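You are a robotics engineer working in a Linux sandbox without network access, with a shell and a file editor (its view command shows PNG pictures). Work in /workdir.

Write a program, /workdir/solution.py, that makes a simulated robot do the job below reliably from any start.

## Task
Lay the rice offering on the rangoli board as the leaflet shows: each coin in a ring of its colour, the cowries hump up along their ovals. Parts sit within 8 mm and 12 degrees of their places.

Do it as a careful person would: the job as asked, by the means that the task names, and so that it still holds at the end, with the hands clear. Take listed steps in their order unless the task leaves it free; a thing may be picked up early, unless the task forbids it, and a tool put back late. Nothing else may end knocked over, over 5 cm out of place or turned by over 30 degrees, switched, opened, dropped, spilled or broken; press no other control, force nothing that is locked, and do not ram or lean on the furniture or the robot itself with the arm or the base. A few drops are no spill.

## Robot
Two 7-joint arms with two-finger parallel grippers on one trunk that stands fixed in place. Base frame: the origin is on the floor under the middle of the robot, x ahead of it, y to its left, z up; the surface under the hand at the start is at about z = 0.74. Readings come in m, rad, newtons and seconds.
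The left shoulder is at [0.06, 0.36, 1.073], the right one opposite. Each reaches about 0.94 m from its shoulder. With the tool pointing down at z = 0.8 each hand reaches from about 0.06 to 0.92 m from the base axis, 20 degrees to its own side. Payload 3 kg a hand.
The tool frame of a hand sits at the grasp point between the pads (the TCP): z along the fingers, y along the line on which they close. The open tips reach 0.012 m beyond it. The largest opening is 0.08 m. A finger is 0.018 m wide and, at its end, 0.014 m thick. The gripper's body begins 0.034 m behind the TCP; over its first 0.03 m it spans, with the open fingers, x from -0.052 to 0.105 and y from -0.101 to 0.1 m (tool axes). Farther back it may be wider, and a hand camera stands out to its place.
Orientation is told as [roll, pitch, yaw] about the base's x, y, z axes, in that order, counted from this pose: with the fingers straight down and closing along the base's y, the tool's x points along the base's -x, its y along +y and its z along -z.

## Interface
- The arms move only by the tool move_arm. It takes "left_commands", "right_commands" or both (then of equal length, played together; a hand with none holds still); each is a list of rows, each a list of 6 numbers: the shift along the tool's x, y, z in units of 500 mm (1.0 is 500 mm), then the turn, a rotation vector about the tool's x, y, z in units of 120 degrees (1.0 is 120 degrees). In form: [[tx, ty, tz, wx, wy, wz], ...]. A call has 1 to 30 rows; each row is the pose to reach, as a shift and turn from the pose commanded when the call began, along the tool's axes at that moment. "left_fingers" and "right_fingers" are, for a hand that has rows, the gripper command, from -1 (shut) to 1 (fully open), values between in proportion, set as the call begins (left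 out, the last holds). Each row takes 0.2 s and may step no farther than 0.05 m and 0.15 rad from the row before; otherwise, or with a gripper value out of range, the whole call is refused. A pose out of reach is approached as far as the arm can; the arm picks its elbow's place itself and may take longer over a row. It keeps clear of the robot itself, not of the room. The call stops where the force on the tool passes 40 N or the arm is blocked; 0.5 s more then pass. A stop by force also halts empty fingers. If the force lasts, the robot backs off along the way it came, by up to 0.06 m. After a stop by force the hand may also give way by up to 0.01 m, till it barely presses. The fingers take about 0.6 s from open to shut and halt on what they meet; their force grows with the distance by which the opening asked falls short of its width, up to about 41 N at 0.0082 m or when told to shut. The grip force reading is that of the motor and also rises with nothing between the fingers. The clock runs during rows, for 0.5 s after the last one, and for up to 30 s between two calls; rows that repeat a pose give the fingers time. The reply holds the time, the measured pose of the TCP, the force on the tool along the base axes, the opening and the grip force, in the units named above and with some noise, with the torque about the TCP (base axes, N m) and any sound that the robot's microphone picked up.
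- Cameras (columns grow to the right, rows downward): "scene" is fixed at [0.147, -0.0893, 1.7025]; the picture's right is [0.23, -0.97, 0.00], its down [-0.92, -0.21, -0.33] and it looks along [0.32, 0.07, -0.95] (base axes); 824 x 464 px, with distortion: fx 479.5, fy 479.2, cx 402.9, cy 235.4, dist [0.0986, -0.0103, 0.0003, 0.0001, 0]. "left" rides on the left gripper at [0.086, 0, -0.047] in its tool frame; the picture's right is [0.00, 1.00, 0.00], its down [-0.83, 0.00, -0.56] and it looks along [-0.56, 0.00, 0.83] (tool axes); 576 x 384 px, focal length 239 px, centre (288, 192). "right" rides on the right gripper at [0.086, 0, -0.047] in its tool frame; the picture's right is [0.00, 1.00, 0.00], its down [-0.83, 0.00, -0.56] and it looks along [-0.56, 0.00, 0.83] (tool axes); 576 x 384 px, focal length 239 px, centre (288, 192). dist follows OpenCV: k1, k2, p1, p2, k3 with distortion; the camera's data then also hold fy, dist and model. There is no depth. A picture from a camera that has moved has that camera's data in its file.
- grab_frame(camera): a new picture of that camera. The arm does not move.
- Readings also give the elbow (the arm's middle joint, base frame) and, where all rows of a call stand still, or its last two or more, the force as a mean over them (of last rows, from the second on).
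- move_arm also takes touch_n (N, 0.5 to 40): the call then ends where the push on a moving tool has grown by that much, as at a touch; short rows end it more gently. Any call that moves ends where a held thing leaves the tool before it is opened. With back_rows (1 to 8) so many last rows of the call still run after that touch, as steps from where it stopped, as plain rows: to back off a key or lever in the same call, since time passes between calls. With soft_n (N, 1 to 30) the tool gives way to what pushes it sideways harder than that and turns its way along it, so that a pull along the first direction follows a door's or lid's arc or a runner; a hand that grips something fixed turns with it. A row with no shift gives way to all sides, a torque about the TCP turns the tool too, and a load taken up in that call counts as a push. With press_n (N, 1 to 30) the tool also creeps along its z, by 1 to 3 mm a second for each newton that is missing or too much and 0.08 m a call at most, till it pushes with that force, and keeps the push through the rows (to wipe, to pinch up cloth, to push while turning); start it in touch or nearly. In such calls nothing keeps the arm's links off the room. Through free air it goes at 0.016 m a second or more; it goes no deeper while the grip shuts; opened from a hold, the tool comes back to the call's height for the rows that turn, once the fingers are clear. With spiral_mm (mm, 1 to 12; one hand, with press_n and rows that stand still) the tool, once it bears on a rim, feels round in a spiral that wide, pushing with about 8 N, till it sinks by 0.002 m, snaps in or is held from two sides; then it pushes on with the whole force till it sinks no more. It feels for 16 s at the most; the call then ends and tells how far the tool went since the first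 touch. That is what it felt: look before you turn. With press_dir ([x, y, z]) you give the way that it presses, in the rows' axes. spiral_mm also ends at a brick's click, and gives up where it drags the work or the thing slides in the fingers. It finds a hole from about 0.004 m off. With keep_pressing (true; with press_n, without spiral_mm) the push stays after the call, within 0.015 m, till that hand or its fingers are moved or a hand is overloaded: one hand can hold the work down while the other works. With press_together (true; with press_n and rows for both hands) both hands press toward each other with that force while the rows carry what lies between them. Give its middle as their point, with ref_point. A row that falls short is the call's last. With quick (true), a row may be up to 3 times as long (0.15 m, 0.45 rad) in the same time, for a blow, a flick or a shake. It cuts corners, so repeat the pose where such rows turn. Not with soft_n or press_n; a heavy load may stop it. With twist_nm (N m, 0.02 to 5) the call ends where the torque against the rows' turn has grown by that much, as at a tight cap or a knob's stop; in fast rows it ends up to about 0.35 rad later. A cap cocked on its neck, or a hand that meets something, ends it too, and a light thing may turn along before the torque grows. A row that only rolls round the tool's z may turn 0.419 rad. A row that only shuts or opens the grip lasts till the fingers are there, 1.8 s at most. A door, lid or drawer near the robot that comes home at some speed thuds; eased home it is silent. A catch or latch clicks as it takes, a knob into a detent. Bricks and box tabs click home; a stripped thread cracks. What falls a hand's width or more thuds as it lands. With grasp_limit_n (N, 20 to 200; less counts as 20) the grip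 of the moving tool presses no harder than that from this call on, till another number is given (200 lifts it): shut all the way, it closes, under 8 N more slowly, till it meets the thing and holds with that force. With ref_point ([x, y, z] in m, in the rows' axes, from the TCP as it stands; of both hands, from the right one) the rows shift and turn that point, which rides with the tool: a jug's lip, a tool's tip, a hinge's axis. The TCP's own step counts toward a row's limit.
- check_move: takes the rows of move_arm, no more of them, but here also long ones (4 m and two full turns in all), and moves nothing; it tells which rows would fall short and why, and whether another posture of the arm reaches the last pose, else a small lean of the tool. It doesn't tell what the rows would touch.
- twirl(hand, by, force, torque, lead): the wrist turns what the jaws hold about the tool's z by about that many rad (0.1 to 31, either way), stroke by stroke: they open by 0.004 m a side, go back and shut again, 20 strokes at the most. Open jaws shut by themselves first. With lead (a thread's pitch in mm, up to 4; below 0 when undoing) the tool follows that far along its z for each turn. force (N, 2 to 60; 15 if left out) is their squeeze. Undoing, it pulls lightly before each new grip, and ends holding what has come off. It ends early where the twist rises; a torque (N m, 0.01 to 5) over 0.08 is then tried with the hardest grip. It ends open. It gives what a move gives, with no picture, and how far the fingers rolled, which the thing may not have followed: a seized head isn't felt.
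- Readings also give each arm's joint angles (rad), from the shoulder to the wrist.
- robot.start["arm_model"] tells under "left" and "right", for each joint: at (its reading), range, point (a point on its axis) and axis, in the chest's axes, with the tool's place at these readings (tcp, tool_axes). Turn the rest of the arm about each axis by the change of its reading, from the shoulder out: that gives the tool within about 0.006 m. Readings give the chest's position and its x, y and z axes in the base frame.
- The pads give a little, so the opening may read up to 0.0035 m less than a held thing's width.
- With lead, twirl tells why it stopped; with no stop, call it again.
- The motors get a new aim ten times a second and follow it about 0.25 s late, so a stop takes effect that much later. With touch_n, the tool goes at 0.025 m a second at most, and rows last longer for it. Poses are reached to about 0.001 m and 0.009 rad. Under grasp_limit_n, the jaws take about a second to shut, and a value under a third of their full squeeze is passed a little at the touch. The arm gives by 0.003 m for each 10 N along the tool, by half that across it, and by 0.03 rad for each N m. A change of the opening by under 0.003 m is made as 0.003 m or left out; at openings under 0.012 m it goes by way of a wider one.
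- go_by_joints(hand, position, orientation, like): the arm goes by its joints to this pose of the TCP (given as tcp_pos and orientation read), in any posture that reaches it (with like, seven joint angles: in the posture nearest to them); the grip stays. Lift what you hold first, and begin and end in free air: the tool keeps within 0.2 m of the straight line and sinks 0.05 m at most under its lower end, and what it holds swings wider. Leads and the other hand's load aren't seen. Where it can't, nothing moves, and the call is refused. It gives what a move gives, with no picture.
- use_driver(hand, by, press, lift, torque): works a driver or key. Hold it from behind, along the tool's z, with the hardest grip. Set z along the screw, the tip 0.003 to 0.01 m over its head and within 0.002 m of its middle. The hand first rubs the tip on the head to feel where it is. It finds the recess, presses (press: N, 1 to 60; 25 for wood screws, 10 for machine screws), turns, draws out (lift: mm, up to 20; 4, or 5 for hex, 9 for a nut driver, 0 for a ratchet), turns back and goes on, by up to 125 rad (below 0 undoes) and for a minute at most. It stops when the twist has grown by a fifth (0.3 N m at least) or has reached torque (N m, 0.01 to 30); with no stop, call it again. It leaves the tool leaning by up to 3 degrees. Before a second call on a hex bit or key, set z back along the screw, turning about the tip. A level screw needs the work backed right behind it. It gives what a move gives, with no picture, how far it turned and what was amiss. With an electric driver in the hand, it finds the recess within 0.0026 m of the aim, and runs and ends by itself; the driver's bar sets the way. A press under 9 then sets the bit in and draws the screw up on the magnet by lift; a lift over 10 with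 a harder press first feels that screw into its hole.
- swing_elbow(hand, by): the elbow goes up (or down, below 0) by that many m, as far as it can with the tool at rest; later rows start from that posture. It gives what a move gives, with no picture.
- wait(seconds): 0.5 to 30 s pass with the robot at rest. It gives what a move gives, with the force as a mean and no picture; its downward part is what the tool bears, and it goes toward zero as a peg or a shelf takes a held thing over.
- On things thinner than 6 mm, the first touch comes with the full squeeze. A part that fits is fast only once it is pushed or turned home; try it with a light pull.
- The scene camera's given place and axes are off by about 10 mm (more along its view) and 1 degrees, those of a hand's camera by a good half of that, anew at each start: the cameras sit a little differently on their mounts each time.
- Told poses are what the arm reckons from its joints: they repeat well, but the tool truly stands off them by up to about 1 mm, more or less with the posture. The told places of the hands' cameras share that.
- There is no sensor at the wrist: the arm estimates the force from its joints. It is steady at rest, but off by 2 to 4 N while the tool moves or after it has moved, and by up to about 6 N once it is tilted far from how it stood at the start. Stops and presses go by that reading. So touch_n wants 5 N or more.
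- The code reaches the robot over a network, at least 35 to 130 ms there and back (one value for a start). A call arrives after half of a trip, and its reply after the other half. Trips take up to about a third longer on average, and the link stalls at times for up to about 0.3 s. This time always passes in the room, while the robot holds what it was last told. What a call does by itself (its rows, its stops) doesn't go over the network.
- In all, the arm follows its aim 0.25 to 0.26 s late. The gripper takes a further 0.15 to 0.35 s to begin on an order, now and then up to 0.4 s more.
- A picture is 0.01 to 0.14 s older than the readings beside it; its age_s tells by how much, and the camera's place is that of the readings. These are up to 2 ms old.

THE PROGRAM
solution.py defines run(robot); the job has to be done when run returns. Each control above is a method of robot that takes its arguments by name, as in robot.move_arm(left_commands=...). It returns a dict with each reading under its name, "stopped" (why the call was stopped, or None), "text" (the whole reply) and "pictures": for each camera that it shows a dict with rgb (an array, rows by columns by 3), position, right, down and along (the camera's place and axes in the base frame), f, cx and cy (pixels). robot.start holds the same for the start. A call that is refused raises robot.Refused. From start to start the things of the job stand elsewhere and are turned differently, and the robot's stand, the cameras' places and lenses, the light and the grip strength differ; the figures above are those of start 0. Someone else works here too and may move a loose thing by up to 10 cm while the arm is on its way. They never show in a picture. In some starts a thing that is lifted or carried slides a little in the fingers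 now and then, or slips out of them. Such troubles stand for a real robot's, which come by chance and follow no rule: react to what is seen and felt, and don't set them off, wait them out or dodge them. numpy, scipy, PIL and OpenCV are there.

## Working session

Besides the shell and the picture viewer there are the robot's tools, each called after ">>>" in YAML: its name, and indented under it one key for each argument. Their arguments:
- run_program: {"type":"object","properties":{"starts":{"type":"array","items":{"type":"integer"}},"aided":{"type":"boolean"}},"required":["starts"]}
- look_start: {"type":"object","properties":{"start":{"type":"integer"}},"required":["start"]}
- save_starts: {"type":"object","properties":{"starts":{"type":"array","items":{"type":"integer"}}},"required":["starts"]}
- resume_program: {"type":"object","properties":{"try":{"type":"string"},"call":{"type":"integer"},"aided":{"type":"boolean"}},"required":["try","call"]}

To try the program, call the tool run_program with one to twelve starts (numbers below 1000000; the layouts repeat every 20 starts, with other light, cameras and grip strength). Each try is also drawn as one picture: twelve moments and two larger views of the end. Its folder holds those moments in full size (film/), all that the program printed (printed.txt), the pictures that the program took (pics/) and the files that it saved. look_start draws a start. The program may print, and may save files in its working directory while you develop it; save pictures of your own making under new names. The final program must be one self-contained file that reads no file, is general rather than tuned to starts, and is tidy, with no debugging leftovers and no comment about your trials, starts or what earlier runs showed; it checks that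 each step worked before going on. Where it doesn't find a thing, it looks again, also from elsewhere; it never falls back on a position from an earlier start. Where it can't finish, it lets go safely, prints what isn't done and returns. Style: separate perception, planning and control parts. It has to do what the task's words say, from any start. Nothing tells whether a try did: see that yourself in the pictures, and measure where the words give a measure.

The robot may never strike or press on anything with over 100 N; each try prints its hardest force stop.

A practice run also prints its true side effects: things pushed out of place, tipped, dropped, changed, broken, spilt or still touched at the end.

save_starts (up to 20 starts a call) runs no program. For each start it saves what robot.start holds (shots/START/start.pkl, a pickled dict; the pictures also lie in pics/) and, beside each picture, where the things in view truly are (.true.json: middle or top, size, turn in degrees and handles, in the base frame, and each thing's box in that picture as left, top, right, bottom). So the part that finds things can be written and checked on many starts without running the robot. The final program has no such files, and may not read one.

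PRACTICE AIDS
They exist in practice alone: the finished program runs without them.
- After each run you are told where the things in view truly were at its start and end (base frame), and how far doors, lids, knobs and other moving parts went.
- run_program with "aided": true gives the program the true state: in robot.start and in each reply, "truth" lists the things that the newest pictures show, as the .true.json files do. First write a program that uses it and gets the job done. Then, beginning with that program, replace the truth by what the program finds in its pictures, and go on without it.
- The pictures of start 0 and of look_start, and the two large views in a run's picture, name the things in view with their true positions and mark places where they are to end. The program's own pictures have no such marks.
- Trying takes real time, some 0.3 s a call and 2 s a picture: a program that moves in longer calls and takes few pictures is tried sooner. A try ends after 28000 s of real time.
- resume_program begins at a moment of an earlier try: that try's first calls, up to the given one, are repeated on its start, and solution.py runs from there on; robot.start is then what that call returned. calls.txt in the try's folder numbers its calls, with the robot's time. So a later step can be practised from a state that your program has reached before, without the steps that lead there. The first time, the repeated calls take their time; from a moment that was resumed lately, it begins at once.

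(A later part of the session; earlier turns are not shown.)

```bash
cd /workdir && sed -n 1000,1440p core.py
```

```text
    "leaf": [Grip(width * MM, 1 * MM, 4.5 * MM, 4.2 * MM, turn=0.0, shift=shift * MM, cost=cost)
             for width, shift, cost in ((58.5, -20, 0), (58.5, -32, 2), (58.5, -10, 4), (58.5, -42, 8), (55, 6, 9),
                                        (56.5, -50, 15), (49, 20, 18))],
    "cup": [Grip(39.2 * MM, 18 * MM, 9 * MM, 8 * MM)],
    "blossom": [Grip(26 * MM, 8 * MM, 6.5 * MM, 4 * MM, soft=True)],
}
SIGNS = {"left": 1, "right": -1}
SHOULDERS = {side: np.array([0.06, 0.36 * sign]) for side, sign in SIGNS.items()}
EASY_REACH, FULL_REACH = 0.785, 0.83                  # horizontally from shoulder to wrist
WRIST = 0.21                                          # its distance from the fingertips
TWIST_RANGE = (-200 * DEG, 112 * DEG)                 # of an arm's last joint
LEANS = np.array([0, -6, -12, -18]) * DEG             # of the hand, to reach far
PLAYS = ((14.5 * MM, 0), (8 * MM, 4), (5 * MM, 10))   # by how much the fingers open wider than a part, and the cost
ASIDES = np.array([0, -3, 3, -6, 6]) * MM             # of the pads against the part's middle
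RELEASE = 10 * MM                                     # by how much the fingers open to let go
CLEARANCE = 18 * MM                                   # over obstacles, enough for a part that slides in the fingers
PUSHING_COST = 45                                     # of a pick, from which a part is rather pushed elsewhere first
CLEARING_COST = 15                                    # of putting a part aside that is in the way of another
# Pitches of the hand with which a part is turned upright.
PITCHES = np.array([-34, -28, -22, -16, -8, 0, 10, 20, 30, 38, 46, 58, 68, 76]) * DEG
# Tilts at which a blossom that is let go may roll onto its head, and surely will.
TIPPING = (74 * DEG, 92 * DEG)
# Where a missing part is looked for, from the board's middle.
SEARCH_SPOTS = ((0, 0.26), (0, -0.26), (0, 0), (-0.12, 0.14), (-0.12, -0.14), (0.05, 0.36), (0.05, -0.36),
                (-0.12, 0.36), (-0.12, -0.36))


@functools.lru_cache(maxsize=256)
def hand_body(width, gap):
    """Points of the hand and wrist about the fingertips, with the fingers anywhere from width to gap."""
    def ticks(low, high, step):
        return np.linspace(low, high, int((high - low) / step) + 2)

    points = [(x, y, -46 * MM) for x in ticks(-52 * MM, 105 * MM, 12 * MM) for y in ticks(-0.101, 0.101, 12 * MM)]
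    points += [(x, y, -rise * MM) for rise in (100, 150, 200, 250) for x, y in oval(65 * MM, 65 * MM, 8)]
    for rise in np.array([0, 5, 10, 20, 33]) * MM:
        half, thick = (np.interp(rise + 2 * MM, FINGER[:, 0], FINGER[:, i]) for i in (1, 2))
        points += [(x, side * y, -rise) for x in ticks(-half, half, 4.5 * MM)
                   for y in ticks(width / 2, gap / 2 + thick, 4.5 * MM) for side in (-1, 1)]
    return np.array(points)


def lowest(scene, body, poses, margin, without=None):
    """The least fingertip height at which the body keeps a sideways margin from all things at these poses."""
    cloud = np.vstack([body @ tool_axes(pose).T + [pose[0], pose[1], 0] for pose in poses])
    height = (scene.table + scene.leaflet_height(cloud[:, :2], margin) - cloud[:, 2]).max()
    for block in scene.obstacles(without):
        low = cloud[cloud[:, 2] < block.top - height]
        if len(low):
            height = np.max(block.top - low[block.distance(low[:, :2]) < margin, 2], initial=height)
    return height


def passing_height(scene, body, start, end):
    """The fingertip height at which the hand passes safely from start to end."""
    return lowest(scene, body, [start, *way_between(start, end, 15 * MM, 0.2)], 10 * MM) + CLEARANCE


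def carrying_way(scene, body, start, end, part):
    """Hand poses from above start to above end that keep a load low, and clear of all that lies on the way."""
    way = np.array([start, *way_between(start, end, 18 * MM, 0.1)])
    needed = np.array([lowest(scene, body, [pose], 10 * MM, without=part) for pose in way]) + CLEARANCE
    steps = np.abs(np.subtract.outer(*2 * [np.arange(len(way))]))
    way[:, 2] = (needed - 10 * MM * np.maximum(steps - 1, 0)).max(1)
    return way


@dataclass
class Transfer:
    """One hand's way of taking a part to a goal pose. Fingertips that stay above highest would miss the part;
    with touch_down they feel for the surface under it first. At the end the part hangs by hang under them."""
    side: str
    grip: Grip
    opening: float
    pick: np.ndarray
    cost: float
    highest: float = 0.0
    touch_down: bool = False
    put: np.ndarray = None
    goal: np.ndarray = None
    hang: float = 0.0


def arm_direction(side, xy):
    x, y = xy[:2] - SHOULDERS[side]
    return np.arctan2(y, x)


def strain(side, pose):
    """The cost of a hand pose for an arm: high near the end of its reach, and infinite beyond."""
    wrist = pose[:2] + WRIST * np.sin(pose[4]) * heading(pose[3])
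    reach, twist = apart(wrist, SHOULDERS[side]), SIGNS[side] * (pose[3] - arm_direction(side, wrist))
    if reach > FULL_REACH or not TWIST_RANGE[0] < twist < TWIST_RANGE[1]:
        return np.inf
    return reach / 2 + max(reach - EASY_REACH, 0) / (3 * MM)


def corner_dip(pose):
    """By how much a leaning finger's corner lies under its tip."""
    return FINGER[0, 1] * abs(np.sin(pose[4]))


class Planner:
    """Finds the transfers of a part toward a place, the best first. A part that does not lie flat is turned
    upright between pick and put, in several transfers by way of a free spot if need be. While the board's
    middle is free, a part may be set down there for another grip or for the other hand. With no place,
    the part goes to a free spot. setbacks are hand poses at which a grasp has failed."""

    def __init__(self, scene, part, place, side, setbacks):
        self.scene, self.part, self.place, self.setbacks = scene, part, place, setbacks
        beside = part.pose[1] - scene.board[1]
        self.side = side if abs(beside) < BOARD_HALF else "left" if beside > 0 else "right"
        self.pitches, self.pitch_cost = (LEANS, 1 / (6 * DEG)) if part.flat else (PITCHES, 1 / (20 * DEG))

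    def __iter__(self):
        return self.best_first(self.fit_pick, self.puts, self.fit_put)

    def pick_cost(self):
        return next((transfer.cost for transfer in self.best_first(self.fit_pick)), np.inf)

    def best_first(self, *stages):
        """The picks as they come out of these stages, each of which gives options at an added cost."""
        order = itertools.count()
        queue = sorted((pick.cost, next(order), 0, pick) for pick in self.picks())
        while queue and queue[0][0] < np.inf:
            _, _, stage, transfer = heapq.heappop(queue)
            if stage == len(stages):
                yield transfer
                continue
            for option in stages[stage](transfer):
                heapq.heappush(queue, (option.cost, next(order), stage + 1, option))

    def holds(self):
        """The grips with the hand's yaw for them, and the angle by which the jaws then stand askew to the part."""
        axes = self.part.attitude.as_matrix()
        for grip in GRIPS[self.part.kind]:
            if grip.turn is None:
                for yaw in np.arctan2(axes[1, 2], axes[0, 2]) + np.arange(-28, 29) * 15 * DEG:
                    yield grip, yaw, np.arcsin(min(abs(heading(yaw + np.pi / 2) @ axes[:2, 2]), 1))
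            else:
                x, y, z = axes[:, :2] @ heading(grip.turn + np.pi / 2)
                for yaw in wrap(np.arctan2(-x, y), np.pi) + np.array([-np.pi, 0, np.pi]):
                    yield grip, yaw, np.arcsin(min(abs(z), 1))

    def picks(self):
        """All ways to take hold of the part, before obstacles are considered."""
        part = self.part
        body = part.placed(BODIES[part.kind])
        for (grip, yaw, skew), pitch in itertools.product(self.holds(), self.pitches):
            centre = part.placed(np.array([grip.shift, 0, grip.level]))
            axes = tool_axes(hand_pose(centre, centre[2], yaw, pitch))
            tips = centre + axes[:, 2] * (grip.overlap + grip.width / 2 * np.sin(skew) * np.cos(pitch))
            tips[2] = max(tips[2], body[:, 2].min() + grip.level - grip.overlap)
            width = grip.width
            if not part.flat:
                width = max(width, round(2 * np.abs((body - centre) @ axes[:, 1]).max(), 3))
                grip = replace(grip, give=grip.give + 1.5 * MM + grip.width / 4 * np.sin(skew))
            cost = grip.cost + abs(pitch) * self.pitch_cost + skew / (1 * DEG if grip.soft else 3 * DEG)
            cost += 12 * sum(apart(pose, tips) < 10 * MM and abs(wrap(pose[3] - yaw, np.pi)) < 25 * DEG
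                             for pose in self.setbacks)
            for aside, side in itertools.product(ASIDES, SHOULDERS):
                pick = np.r_[tips + aside * axes[:, 0], yaw, pitch, 0]
                effort = cost + abs(aside) / MM + 8 * (side != self.side) + strain(side, pick)
                yield Transfer(side, grip, width, pick, effort)

    def room(self, pose, body, slack):
        """The cost of the hand's lying among the other things at a pose, and by how much it has to stay higher."""
        choices = []
        for margin, cost in ((4 * MM, 0), (2 * MM, 3), (0.5 * MM, 11)):
            rise = max(lowest(self.scene, body, [pose], margin, without=self.part) + 0.4 * MM - pose[2], 0)
            cost += 6 * rise / slack if rise < slack else 20 + 15 * (rise - slack) / MM
            choices.append((cost, min(rise, slack)))
            if rise < 0.01 * MM:
                break
        return min(choices)

    def fit_pick(self, transfer):
        grip, pick, choices = transfer.grip, transfer.pick, []
        slack = grip.slack + corner_dip(pick) / 2
        for play, extra in PLAYS:
            if not choices or min(choices)[0] > extra:
                opening = min(transfer.opening + play, 0.08)
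                cost, rise = self.room(pick, hand_body(grip.width, opening), slack)
                choices.append((cost + extra, rise, opening))
        cost, rise, opening = min(choices)
        yield replace(transfer, opening=opening, pick=at_height(pick, pick[2] + rise), cost=transfer.cost + cost,
                      highest=pick[2] + slack, touch_down=grip.level < grip.overlap < grip.level + rise)

    def parking(self):
        """For every pitch, a few hand poses with their cost at free spots of the trays and the board."""
        scene, part, spots, poses = self.scene, self.part, [], []
        if part.kind not in SMALL or part.flat and self.place:
            return poses
        earlier = itertools.takewhile(lambda place: place.kind != part.kind, LEAFLET_STEPS)
        taken = scene.obstacles(part) + [Block(scene.goal(place), SIZES[place.kind]) for place in earlier]
        for floor in scene.floors():
            xy = posed(grid((0, 0), 0.1, 25 * MM, 0).reshape(-1, 3), floor.pose)[:, :2]
            others = [block for block in taken if block.top > floor.top]
            room = np.min([-floor.distance(xy)] + [block.distance(xy) for block in others], 0) - SIZES[part.kind].length
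            spots += [(apart(spot, part.pose) / (40 * MM) - min(free, 60 * MM) / (10 * MM), spot, floor)
                      for spot, free in zip(xy, room) if free > 14 * MM]
        spots.sort(key=lambda spot: spot[0])
        body = hand_body(0, GRIPS[part.kind][-1].width + RELEASE)
        for pitch in self.pitches:
            options = []
            for (cost, spot, floor), quarter in itertools.product(spots[:40], range(-2, 3)):
                pose = hand_pose(spot, floor.top, wrap(floor.pose[3], np.pi / 2) + quarter * np.pi / 2, pitch)
                height = lowest(scene, body, [pose], 6 * MM, without=part) - floor.top
                options.append((cost + height / (2 * MM) + strain(self.side, pose), cost, pose))
            poses += [option[1:] for option in heapq.nsmallest(4, options, key=lambda option: option[0])]
        return poses

    def turned_over(self, pick, pitch):
        """The part's yaw and its angle of tilt once the hand that holds it has gone to this pitch."""
        about = np.r_[heading(pick[3] + np.pi / 2), 0] * (pitch - pick[4])
        yaw, tilt = split_attitude(Rotation.from_rotvec(about) * self.part.attitude)
        return yaw, np.linalg.norm(tilt)

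    def puts(self, transfer):
        """All ways to set the part down after a pick, before obstacles are considered."""
        scene, part, pick = self.scene, self.part, transfer.pick
        goals = [(scene.goal(self.place), 0)] if self.place else []
        middle_free = apart(part.pose, scene.board) > 20 * MM and all(place.kind != "stool" for place in scene.laid)
        if part.flat and part.kind in SMALL and middle_free:
            goals += [(np.r_[scene.board[:3], goal[3]], 30) for goal, _ in goals]
        period = SYMMETRY.get(part.kind, np.pi / 4)
        easy = -SIGNS[transfer.side] * np.pi / 2 if transfer.grip.soft or part.kind == "leaf" else 0.0
        for pitch in pick[4:5] if part.flat else PITCHES:
            yaw, tilt = self.turned_over(pick, pitch)
            ends = [(cost + (tilt / (6 * DEG)) ** 2 + 0.5 * abs(pick[3] + turn - easy),
                     hand_pose(goal, goal[2], pick[3] + turn, pitch))
                    for goal, cost in goals for turn in wrap(goal[3] - yaw, period) + period * np.arange(-4, 5)]
            tilt_cost = tilt / (3 * DEG) + transfer.grip.soft * np.interp(tilt, TIPPING, (0, 50))
            ends += [(20 + cost + tilt_cost, pose) for cost, pose in self.parking if pose[4] == pitch]
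            for cost, put in ends:
                turn = put[3] - pick[3]
                cost += transfer.cost + abs(turn) + abs(pitch) * self.pitch_cost + strain(transfer.side, put)
                if cost < np.inf:
                    yield replace(transfer, put=put, goal=np.r_[put[:3], yaw + turn], cost=cost)

    def fit_put(self, transfer):
        part, grip, goal = self.part, transfer.grip, transfer.goal
        turn = tool_axes(transfer.put) @ tool_axes(transfer.pick).T
        body = (part.placed(BODIES[part.kind]) - part.middle) @ turn.T
        put = np.r_[goal[:3] + turn @ (transfer.pick[:3] - part.middle) - [0, 0, body[:, 2].min()], transfer.put[3:]]
        hang = put[2] - goal[2]
        put[2] = max(put[2], goal[2] + 1.2 * MM + corner_dip(put))   # fingers that touch would drag the support
        slack = 3 * MM if part.flat else 20 * MM if grip.soft else 8 * MM
        cost, rise = self.room(put, hand_body(grip.width, grip.width + RELEASE), slack)
        fall = put[2] - goal[2] - hang + rise
        yield replace(transfer, put=at_height(put, put[2] + rise), hang=hang,
                      cost=transfer.cost + cost + max(fall - 4 * MM, 0) / MM)


def blocker_of(scene, part, place, side, setbacks):
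    """A loose part that should be put aside, as it lies on the place or keeps the fingers from this part."""
    def cost(taken, without=None):
        rest = replace(scene, loose=[other for other in scene.loose if other is not without])
        return Planner(rest, taken, None, side, setbacks).pick_cost()

    goal, best, blocker = Block(scene.goal(place), SIZES[place.kind]), cost(part) - CLEARING_COST, None
    for other in (other for kind in SMALL for other in scene.credible(kind) if other is not part):
        if goal.distance(other.pose[:2]) < SIZES[other.kind].width:
            return other
        near = block_of(part).distance(other.pose[:2]) < 55 * MM
        if best > 0 and near and (total := cost(other) + cost(part, without=other)) < best:
            best, blocker = total, other
    return blocker


def free_run(scene, part, direction):
    """How far a part is best pushed one way without running into anything, and how crowded it then lies."""
    body = part.placed(BODIES[part.kind])
    bottom, runs = body[:, 2].min(), [(np.inf, 0.0)]
    walls = [block for block in scene.obstacles(part) if block.top > bottom + 3 * MM]

    def gaps(run):
        return np.array([block.distance(body[:, :2] + run * direction).min() for block in walls])

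    allowed = np.minimum(gaps(0), 0) - 2 * MM
    for run in np.arange(1, 24) * 1.5 * MM:
        if np.any(gaps(run) < allowed) or scene.levels(part.pose[:2] + run * direction)[0] < bottom - 10 * MM:
            break
        if run > 8 * MM:
            runs.append((np.maximum(20 - gaps(run) / MM, 0).sum() + 0.1 * run / MM, run))
    return min(runs)


def push_for(scene, part, side, setbacks):
    """The hand poses between which the shut fingertips push a wedged part toward the open, or None."""
    misses = sum(block_of(part).distance(pose[:2]) < 0 for pose in setbacks)
    if part.kind not in SMALL or Planner(scene, part, None, side, setbacks).pick_cost() + 10 * misses < PUSHING_COST:
        return None
    body, best, push = part.placed(BODIES[part.kind]), np.inf, None
    for angle in np.arange(36) * 10 * DEG:
        direction = heading(angle)
        crowding, run = free_run(scene, part, direction)
        behind = (part.pose[:2] - body[:, :2]) @ direction
        rear_top = body[behind > behind.max() - 6 * MM, 2].max()
        for turn, half in ((0, FINGER[1, 1]), (np.pi / 2, FINGER[1, 2])):
            yaw = arm_direction(side, part.pose) + wrap(angle + turn - arm_direction(side, part.pose), np.pi)
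            start = part.pose[:2] - (behind.max() + half) * direction
            end = start + (run + 0.35 * half) * direction
            way = np.linspace(hand_pose(start, 0, yaw), hand_pose(end, 0, yaw), 8)
            way[:, 2] = max(lowest(scene, hand_body(0, 0), way, 1.5 * MM, without=part), body[:, 2].min()) + MM
            depth = (rear_top - way[0, 2]) / MM
            cost = crowding - min(depth, 8) + strain(side, way[0]) + strain(side, way[-1])
            if depth > 1.5 and cost < best:
                best, push = cost, way[[0, -1]]
    return push


def loaded_body(part, transfer):
    """Points of the hand together with those of the part that it holds."""
    body = np.vstack([BODIES[part.kind] * [share, share, 1] for share in (1, 0.65, 0.3)])
    load = (part.placed(body) - transfer.pick[:3]) @ tool_axes(transfer.pick)
    return np.vstack([hand_body(transfer.grip.width, transfer.grip.width), load])


def survey_pose(scene, xy):
    return camera_at(np.add(xy, [-70 * MM, 0]), scene.board[2] + 0.27, 0, 20 * DEG)


def calibration_poses(scene, sign):
    """Views of the board from different sides and heights; the last looks down beside it."""
    middle, z = scene.board[:2], scene.board[2]
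    poses = [camera_at(middle - back * heading(yaw), z + height, yaw)
             for yaw, back, height in ((0, 0.125, 0.26), (-sign * 80 * DEG, 0.11, 0.22), (sign * 45 * DEG, 0.11, 0.17))]
    return poses + [survey_pose(scene, middle + [0, sign * 0.26])]


def look_down_pose(scene, part, yaw):
    """The hand pose in which the camera looks nearly straight down on a part."""
    size, angle = SIZES[part.kind], yaw - part.pose[3]
    back = 18 * MM + max(size.length * abs(np.cos(angle)), size.width * abs(np.sin(angle)))
    return camera_at(part.pose[:2] - back * heading(yaw), max(scene.board[2] - 5 * MM, part.pose[2]) + 137 * MM, yaw)


def all_round_poses(scene, part, side):
    """Hand poses in which the camera sees a part from four sides."""
    z = max(scene.board[2], part.middle[2] - 10 * MM) + 135 * MM
    yaws = arm_direction(side, part.pose) + SIGNS[side] * np.array([90, 0, -90, -180]) * DEG
    return [camera_at(part.pose[:2] - 0.1 * heading(yaw), z, yaw) for yaw in yaws]


# ======================================================================================= control

class Arm:
    ROWS_PER_CALL = 22
    UPRIGHT = [0.0, 0.0, 0.0, 2.3, 0.0, 0.85, 0.0]   # joint angles

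    def __init__(self, robot, side):
        self.robot, self.side = robot, side
        self.pose, self.mount, self.white = np.zeros(6), np.zeros(6), None
        self.read(robot.start)

    def read(self, reply):
        roll, pitch, yaw = reply[f"{self.side}_orientation"]
        yaw = self.pose[3] + wrap(yaw - self.pose[3])   # counted on beyond half a turn
        self.pose = np.r_[reply[f"{self.side}_tcp_pos"], yaw, pitch, roll]
        self.pose[:3] += FINGERTIP * tool_axes(self.pose)[:, 2]
        self.joints = reply[f"{self.side}_joint angles"]
        self.gap = reply[f"{self.side}_finger_gap"]
        self.squeeze = reply[f"{self.side}_grip_force"]
        self.stopped = reply.get("stopped")

    @property
    def dropped(self):
        return "left the tool" in (self.stopped or "")

    @property
    def twisted(self):
        """Whether the upper arm is wound up; it would stay so, and hem in later moves."""
        return abs(self.joints[0] - self.joints[2]) > 130 * DEG

    def rows(self, poses):
        here, rows, turn = tool_axes(self.pose), [], np.zeros(3)
        for pose in poses:
            there = tool_axes(pose)
            shift = here.T @ (pose[:3] - self.pose[:3] - FINGERTIP * (there[:, 2] - here[:, 2]))
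            before, turn = turn, Rotation.from_matrix(here.T @ there).as_rotvec()
            if turn @ before < -np.pi:   # past half a turn, keep turning the same way round
                turn *= 1 - 2 * np.pi / np.linalg.norm(turn)
            rows.append(np.r_[shift / 0.5, turn / (120 * DEG)].tolist())
        return rows

    def send(self, rows, gap=None, **options):
        options[f"{self.side}_commands"] = rows
        if gap is not None:
            options[f"{self.side}_fingers"] = float(np.clip(gap / 0.04 - 1, -1, 1))
        self.read(self.robot.move_arm(**options))

    def follow(self, way, gap=None, **options):
        """Go through a list of poses; True if nothing stopped the hand."""
        for first in range(0, len(way), self.ROWS_PER_CALL):
            if first and np.any(np.abs(self.pose - way[first - 1]) > [5 * MM] * 3 + [1 * DEG] * 3):
                return False
            self.send(self.rows(way[first:first + self.ROWS_PER_CALL]), gap, **options)
            if self.stopped:
                return False
        return True

    def move(self, pose, step=40 * MM, gap=None, **options):
        return self.follow(way_between(self.pose, pose, step, 0.13), gap, **options)

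    def untwist(self):
        """Come back to the same hand pose with the elbow upright; only for a hand in free air."""
        tcp = self.pose[:3] - FINGERTIP * tool_axes(self.pose)[:, 2]
        with contextlib.suppress(self.robot.Refused):   # then it goes on as it stands
            self.read(self.robot.go_by_joints(hand=self.side, position=tcp.tolist(),
                                              orientation=self.pose[:2:-1].tolist(), like=self.UPRIGHT))

    def is_over(self, pose):
        return apart(self.pose, pose) < 2.5 * MM and abs(self.pose[3] - pose[3]) < 3 * DEG

    def reaches(self, *poses):
        legs = zip((self.pose, *poses), poses)
        way = np.vstack([way_between(start, end, 0.3, 1.0) for start, end in legs])
        return "every row is in reach" in self.robot.check_move(**{f"{self.side}_commands": self.rows(way)})["text"]

    def feel_down(self, pose, step=2.5 * MM):
        """Sink slowly to a pose, but no farther than to a touch; True if there was one.
        The force reading is rough, so a touch counts only when it comes again at the same height."""
        for _ in range(8):
            before, rows = self.pose[2], self.rows(way_between(self.pose, pose, step, 0.13))
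            self.send(rows[:28] + 2 * [rows[:28][-1]], touch_n=6)   # still rows keep watch while the arm catches up
            if self.dropped or len(rows) <= 28 and not self.stopped:
                return False
            if before - self.pose[2] < 0.7 * MM:
                break
        return True

    def ease_off(self):
        """Rise just enough to end a touch."""
        self.move(at_height(self.pose, self.pose[2] + 0.4 * MM))

    def set_gap(self, gap, limit=20, rows=1):
        self.send([[0.0] * 6] * rows, gap, grasp_limit_n=limit)

    def open_to(self, gap):
```

```bash
cd /workdir && sed -n 1440,1890p core.py
```

```text
    def open_to(self, gap):
        for _ in range(3):
            if self.gap < gap - 3 * MM:
                self.set_gap(gap)

    def grasp(self, grip):
        """Close on a part; True if the fingers then hold something of its width."""
        if grip.soft:
            return any(self.pinch(grip.width, spare) for spare in (1.6 * MM, 1.3 * MM))
        self.set_gap(0)
        return self.holds(grip)

    def holds(self, grip):
        return not self.dropped and abs(self.gap - grip.width) < grip.give

    def pinch(self, width, spare):
        """Hold a soft part without driving the jaws into it. They reach an opening only to about a
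        millimetre, so they are set anew until they stand just clear of it, then closed by their least step."""
        aim = ask = width + spare
        for attempt in range(16):
            self.open_to(width + (7 + 4 * (attempt * 0.618 % 1)) * MM)
            self.set_gap(ask, limit=200 if attempt % 3 == 0 else 20, rows=3)
            if -0.35 * MM < self.gap - aim < (0.35 + 0.03 * attempt) * MM:
                self.set_gap(self.gap - 2.7 * MM, rows=4)
                return self.squeeze > 0.3
            ask = np.clip(ask + 0.6 * (aim - self.gap), aim - 0.4 * MM, aim + 0.6 * MM)
        return False

    def view(self):
        return View(self.robot.grab_frame(camera=self.side)["pictures"][self.side], self.gap, self.mount)


# ========================================================================= the job, step by step

class Unfinished(Exception):
    """The job cannot go on."""


class Offering:
    ATTEMPTS, CLEARINGS = 14, 4   # for one place in one round
    LOOK_GAP = 70 * MM
    TRAVEL_HEIGHT = 75 * MM   # of the empty hand's fingertips over the board

    def __init__(self, robot):
        self.arms = {side: Arm(robot, side) for side in ("right", "left")}
        self.arm = self.scene = self.held = None
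        self.troubles = (Unfinished, robot.Refused, ValueError, cv2.error)   # the last two: a picture of no use
        self.setbacks = []
        self.upset = set()    # kinds of which a part may have toppled
        self.attempts, self.corrections, self.clearings = Counter(), Counter(), Counter()

    def do_all(self):
        """Take the leaflet's steps in their order. A step that cannot be done is taken up again at the end."""
        self.get_bearings()
        for _ in range(3):
            postponed, self.scene.doubts, self.attempts, self.clearings = [], [], Counter(), Counter()
            while place := self.next_place(postponed):
                try:
                    self.lay(place)
                except self.troubles as trouble:
                    print(f"Postponed: {trouble}.")
                    self.let_go()
                    postponed.append(place)
            self.review()
            if not self.missing():
                return

    def missing(self):
        return [place for place in LEAFLET_STEPS if self.scene is None or place not in self.scene.laid]

    def next_place(self, postponed):
        for place in self.missing():
            if place not in postponed:
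                return place
            if place.kind in ("stool", "leaf"):   # all later parts rest on these
                break
        return None

    # ---- getting about

    def travel(self, pose, gap=LOOK_GAP, low=False):
        """Take the empty hand up, across and down to a pose, or to as near above it as is safe."""
        arm, level = self.arm, 0.0
        if self.scene:
            level = passing_height(self.scene, hand_body(0, max(gap, arm.gap)), arm.pose, pose)
            if not low:
                level = max(level, self.scene.board[2] + self.TRAVEL_HEIGHT)
        if arm.pose[2] < level - 3 * MM:
            arm.move(at_height(arm.pose, level), 25 * MM)
        return arm.move(at_height(pose, max(pose[2], level)), gap=gap)

    def park(self):
        aside = hand_pose((0.42, SIGNS[self.arm.side] * 0.45), TABLE_ABOUT + 0.25)
        self.travel(aside)
        if self.arm.twisted and self.arm.is_over(aside):
            self.arm.untwist()

    def use(self, side):
        """Go on with this hand, with the other one out of its way."""
        if self.arm is not self.arms[side]:
            self.arm = next(arm for arm in self.arms.values() if arm.side != side)
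            self.park()
            self.arm = self.arms[side]

    def use_nearer(self, xy):
        distance = {side: apart(xy, shoulder) for side, shoulder in SHOULDERS.items()}
        if distance[self.arm.side] > min(distance.values()) + 0.1:
            self.use(min(distance, key=distance.get))

    def look(self):
        return self.arm.view().prepare(self.arm.white, self.scene.board)

    def survey(self, xy, lost):
        self.use_nearer(xy)
        self.travel(survey_pose(self.scene, xy), gap=0.08)
        self.scene.survey(self.look(), lost)

    # ---- finding the board and calibrating the cameras on it

    def get_bearings(self):
        for side in self.arms:
            self.use(side)
            if self.scene and self.calibrate_camera():
                continue
            if not any(self.find_board() and self.feel_board() and self.calibrate_camera() for _ in range(3)):
                raise Unfinished(f"the board was not found with the {side} camera")

    def find_board(self):
        """Look for the board from high above; True if it shows."""
        heights, yaws = TABLE_ABOUT + BOARD_THICK + np.arange(-24, 25, 8) * MM, np.arange(-135, -45, 3) * DEG
        for xy in ((0.48, -0.05), (0.45, -0.25), (0.45, 0.12), (0.58, -0.05)):
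            self.travel(hand_pose(xy, TABLE_ABOUT + 0.31, 0, 15 * DEG), gap=0.08)
            score, board = spot_board(self.arm.view(), np.add(xy, [0.07, 0]), 0.25, heights, yaws)
            if score > 0.3:
                self.scene = self.scene or Scene(board, board[:2] + [LEAFLET_BEHIND, 0])
                self.scene.board = at_height(board, TABLE_ABOUT + BOARD_THICK)
                return True
        return False

    def feel_board(self):
        """Take the board's height from a light touch on its bare middle; True if it was felt."""
        board = self.scene.board
        self.travel(hand_pose(board, board[2] + 30 * MM), gap=2 * MM)
        felt = self.arm.feel_down(hand_pose(board, board[2] - 25 * MM), 1.2 * MM)
        if felt:
            board[2] = self.arm.pose[2]
        return felt

    def calibrate_camera(self):
        """Fit the working camera's mount and white on the board, and survey the tray on its side;
        False if the board does not show clearly and where it is expected."""
        arm, scene, views = self.arm, self.scene, []
        arm.mount = np.zeros(6)
        for pose in calibration_poses(scene, SIGNS[arm.side]):
            self.travel(pose, gap=0.08)
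            views.append(arm.view())
        mount, board, share = calibrate_on_board(views, scene.board)
        board = orient_board(views[:-1], board)
        if share < 0.5 or board is None or apart(board, scene.board) > 25 * MM:
            return False
        scene.board, arm.mount, arm.white = board, mount, paint_colour(views[:-1], board, WHITE_SPOTS)
        scene.find_leaflet(views[0].prepare(arm.white, scene.board))
        scene.survey(views[-1].prepare(arm.white, scene.board))
        return True

    def confirm_board(self, view):
        """True if a view shows the board where it is thought to stand; else its place is found anew."""
        board, share = fit_board(view, self.scene.board)
        shown = share > 0.3
        if not shown:
            board = self.refind_board()
        moved = apart(board, self.scene.board) > 4 * MM
        if moved:
            self.scene.move_board(board)
        return shown and not moved

    def refind_board(self):
        """The board's pose as seen from high above. The hand keeps its yaw and whatever it holds."""
        arm, old = self.arm, self.scene.board
        for back in (0.12, 0.2, 0.04):
            pose = camera_at(old[:2] - back * heading(arm.pose[3]), old[2] + 0.27, arm.pose[3])
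            arm.move(at_height(arm.pose, pose[2]), 20 * MM)
            arm.move(pose, 20 * MM)
            view = self.look()
            rough = spot_board(view, old, 0.11, old[2:3], old[3] + np.arange(-30, 31, 2) * DEG)[1]
            board, share = fit_board(view, rough)
            if share > 0.5:
                return board
        raise Unfinished("the board no longer shows")

    # ---- one step of the leaflet

    def lay(self, place):
        """One attempt at a place: find a part for it, measure it, take it there and look at the result."""
        scene = self.scene
        self.attempts[place] += 1
        if self.attempts[place] > self.ATTEMPTS:
            raise Unfinished(f"the {place.name} could not be laid")
        if self.arm.twisted:
            self.park()
        part = self.find_part(place)
        sighting = replace(part)
        if not self.measure(part, place):
            scene.doubts.append(sighting)
            self.look_again(part, part.pose)
            return
        if not self.accept(part, place):
            if self.make_room(part, place):
                return
            self.corrections[place] += apart(part.pose, scene.goal(place)) < 15 * MM
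            if not self.transfer(part, place):
                self.upset.add(part.kind)
                self.look_again(part, self.arm.pose)
                self.review()
                return
            if not (self.check(part) and self.accept(part, place)):
                return
        if self.attempts[place] > 1:
            self.review()

    def look_again(self, part, pose):
        self.scene.loose.remove(part)
        self.survey(pose[:2], part.kind)

    def accept(self, part, place):
        """Count a part as laid if it lies well enough in its place."""
        patient = self.corrections[place] < 2 and part.kind != "leaf"
        if not self.lies_well(part, place, AIMED_FIT if patient else ALLOWED_FIT):
            return False
        self.scene.loose.remove(part)
        self.scene.laid[place] = part
        return True

    def lies_well(self, part, place, limits=ALLOWED_FIT):
        return part.flat and np.all(misfit(part.kind, part.pose, self.scene.goal(place)) <= limits)

    def find_part(self, place):
        """A part for a place. Unless one is known beyond doubt, the trays, board and table are searched for it."""
        scene = self.scene
        part = scene.part_for(place)
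        for offset in SEARCH_SPOTS:
            if part and not scene.doubts_about(part):
                break
            self.survey(scene.board[:2] + offset, place.kind)
            part = scene.part_for(place)
        if part is None:
            raise Unfinished(f"no {place.kind} was found")
        return part

    def plan(self, part, place):
        return iter(Planner(self.scene, part, place, self.arm.side, self.setbacks))

    def measure(self, part, place):
        """Take a close look at a part, from all sides if it may not lie flat; False if it is not there."""
        missed = any(block_of(part).distance(pose[:2]) < 0 for pose in self.setbacks)
        if missed or not part.flat or part.kind in self.upset and part.kind in TOPPLING:
            return self.examine(part) or self.inspect(part, place)
        return self.inspect(part, place) or self.examine(part)

    def inspect(self, part, place):
        """Measure a part from above and again with the fingers over it; False unless it lies flat there."""
        scene, views, fits = self.scene, [], []
        if not part.flat:
            part.pose, part.tilt = at_height(part.pose, scene.nearest_level(part.pose)), None
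        transfer = next(self.plan(part, place), None)
        if transfer is None:
            return False
        self.use(transfer.side)
        for close in (False, True):
            if close:
                over = part.pose[:2] + transfer.grip.shift * heading(part.pose[3])
                self.travel(hand_pose(over, block_of(part).top + 23 * MM, *transfer.pick[3:5]), low=True)
            else:
                self.travel(look_down_pose(scene, part, transfer.pick[3]))
            views.append(self.look())
            fits.append(fit_thing(views[-1], part.kind, part.pose, 16 * MM))
            if not fits[-1].seen or may_be_blossom(views[-1], fits[-1]):
                return False
            part.pose = fits[-1].pose
        measured, mismatch = triangulate(views, fits)
        z = scene.nearest_level(relevel(views[0], part.kind, fits[0].pose, measured))
        if mismatch > 5 * MM or not -6 * MM < measured - z < 4 * MM:
            return False
        first, second = (fit_thing(view, part.kind, relevel(view, part.kind, fit.pose, z), 3 * MM).pose
                         for view, fit in zip(views, fits))
        second[3] = first[3] + wrap(second[3] - first[3], np.pi)
        part.pose = (first + second) / 2
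        return True

    def examine(self, part):
        """Measure a part in whatever attitude from four sides; False if it is not there."""
        self.use_nearer(part.pose)
        poses, views = all_round_poses(self.scene, part, self.arm.side), []
        for pose in min(poses, poses[::-1], key=lambda poses: abs(poses[0][3] - self.arm.pose[3])):
            self.travel(pose, gap=0.08)
            views.append(self.look())
        fit = self.scene.identify(views, part)
        if fit:
            self.scene.take_over(part, fit)
        return fit is not None

    def check(self, part):
        """Look at a part that has just been set down; False if it does not show there."""
        self.travel(at_height(self.arm.pose, part.pose[2] + 65 * MM))
        view = self.look()
        if self.scene.over_board(part.pose):
            self.confirm_board(view)
        fit = fit_thing(view, part.kind, part.pose, 12 * MM)
        if fit.seen:
            part.pose = fit.pose
        else:
            self.upset.add(part.kind)
        return fit.seen

    def make_room(self, part, place):
        """Put aside a part that is in the way of this step, or free this one if it is wedged; True if tried."""
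        scene, side = self.scene, self.arm.side
        if self.clearings[place] >= self.CLEARINGS:
            return False
        if (blocker := blocker_of(scene, part, place, side, self.setbacks)) is not None:
            if not (self.measure(blocker, None) and self.transfer(blocker, None) and self.check(blocker)):
                self.look_again(blocker, blocker.pose)
        elif (way := push_for(scene, part, side, self.setbacks)) is not None:
            self.push(part, *way)
        else:
            return False
        self.clearings[place] += 1
        return True

    def push(self, part, start, end):
        """Push a part from the side, unless the fingertips meet something on their way down beside it."""
        arm = self.arm
        self.travel(at_height(start, block_of(part).top + 15 * MM), gap=2 * MM)
        if arm.is_over(start) and not arm.feel_down(start, 2 * MM):
            arm.move(end, 3 * MM, touch_n=6)
        self.upset.add(part.kind)
        self.look_again(part, end)

    def transfer(self, part, place):
        """Pick a part up and set it down at or toward its place; False if it was not held to the end."""
        for transfer in itertools.islice(self.plan(part, place), 100):
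            self.use(transfer.side)
            if self.arm.reaches(transfer.pick, transfer.put):
                held = self.pick_up(part, transfer) and self.carry(part, transfer)
                if held:
                    self.set_down(part, transfer)
                return held
        raise Unfinished(f"the {part.kind} is out of reach")

    def pick_up(self, part, transfer):
        arm, pick = self.arm, transfer.pick
        above = at_height(pick, block_of(part).top + 15 * MM)
        self.travel(above, transfer.opening, low=apart(arm.pose, pick) < 30 * MM)
        if arm.feel_down(at_height(pick, pick[2] - 2 * MM * transfer.touch_down), 2 * MM):
            arm.ease_off()
        elif transfer.touch_down:
            arm.move(pick)
        if arm.is_over(pick) and arm.pose[2] < max(transfer.highest, pick[2] + 2.5 * MM):
            if arm.grasp(transfer.grip):
                self.held = transfer
                return True
            arm.open_to(transfer.opening)
        self.setbacks.append(pick)
        return False

    def carry(self, part, transfer):
        """Take a part to above its goal, and on if the board has been moved; False if it is lost on the way."""
        arm, scene, body = self.arm, self.scene, loaded_body(part, transfer)
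        for checked in (not scene.over_board(transfer.goal), True):
            way = carrying_way(scene, body, arm.pose, transfer.put, part)
            if not (arm.move(way[0], 15 * MM) and arm.follow(way[1:]) and arm.holds(transfer.grip)):
                self.let_go()
                return False
            view, board = self.look(), scene.board
            if checked or self.confirm_board(view):
                break
            transfer.put = moved_along(transfer.put, board, scene.board)
            transfer.goal = moved_along(transfer.goal, board, scene.board)
        if part.kind == "leaf":
            self.aim_leaf(view, transfer)
        return True

    def aim_leaf(self, view, transfer):
        """Allow for how the leaf really lies in the fingers, since it is hard to take from the stool again."""
        expected = at_height(transfer.goal, self.arm.pose[2] - min(transfer.hang, 0))
        fit = fit_thing(view, "leaf", expected, 12 * MM)
        if fit.seen:
            transfer.put = moved_along(transfer.put, fit.pose, transfer.goal)
            self.arm.move(at_height(transfer.put, self.arm.pose[2]))

    def set_down(self, part, transfer):
        arm = self.arm
        if arm.feel_down(transfer.put, 2 * MM):
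            arm.ease_off()
        arm.open_to(transfer.grip.width + RELEASE)
        self.held, part.pose = None, transfer.goal
        if not part.flat:   # how it has settled remains to be seen
            part.tilt = np.zeros(3) if part.kind in TOPPLING else None

    def let_go(self):
        """Put down gently whatever the hand still holds, and open it."""
        arm, transfer = self.arm, self.held
        if transfer and not arm.dropped and arm.gap > 2 * MM:
            z = max(self.scene.levels(arm.pose[:2])) + max(transfer.hang, 0)
            arm.feel_down(at_height(arm.pose, z), 2 * MM)
            arm.open_to(arm.gap + RELEASE)
        self.held = None

    # ---- the end

    def review(self):
        """Look over the board, and count as loose again what no longer shows in its place."""
        scene = self.scene
        if not scene.laid:
            return
        self.travel(survey_pose(scene, scene.board[:2]), gap=0.08)
        view = self.look()
        if not self.confirm_board(view):
            self.travel(survey_pose(scene, scene.board[:2]), gap=0.08)
            view = self.look()
        for place, part in list(scene.laid.items()):
            if scene.is_covered(part):
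                continue
            fit = fit_thing(view, place.kind, scene.goal(place), 12 * MM)
            if not (fit.seen and self.lies_well(fit, place)):
                self.upset.add(part.kind)
                if not (self.measure(part, place) and self.lies_well(part, place)):
                    scene.loose.append(scene.laid.pop(place))

    def finish(self):
        if self.arm:
            self.let_go()
            self.park()


def run(robot):
    job = Offering(robot)
    for stage in (job.do_all, job.finish):
        try:
            stage()
        except job.troubles as trouble:
            print(f"Stopped: {trouble}.")
    missing = [place.name for place in job.missing()]
    print("Not done: " + ", ".join(missing) + "." if missing else "The offering is laid.")
```

```bash
cd /workdir && cp core.py solution.py && python -c "import solution; print('ok')" && md5sum solution.py core.py
```

```text
ok
3abce788ce82daf14d52468dbeb578eb  solution.py
3abce788ce82daf14d52468dbeb578eb  core.py
```

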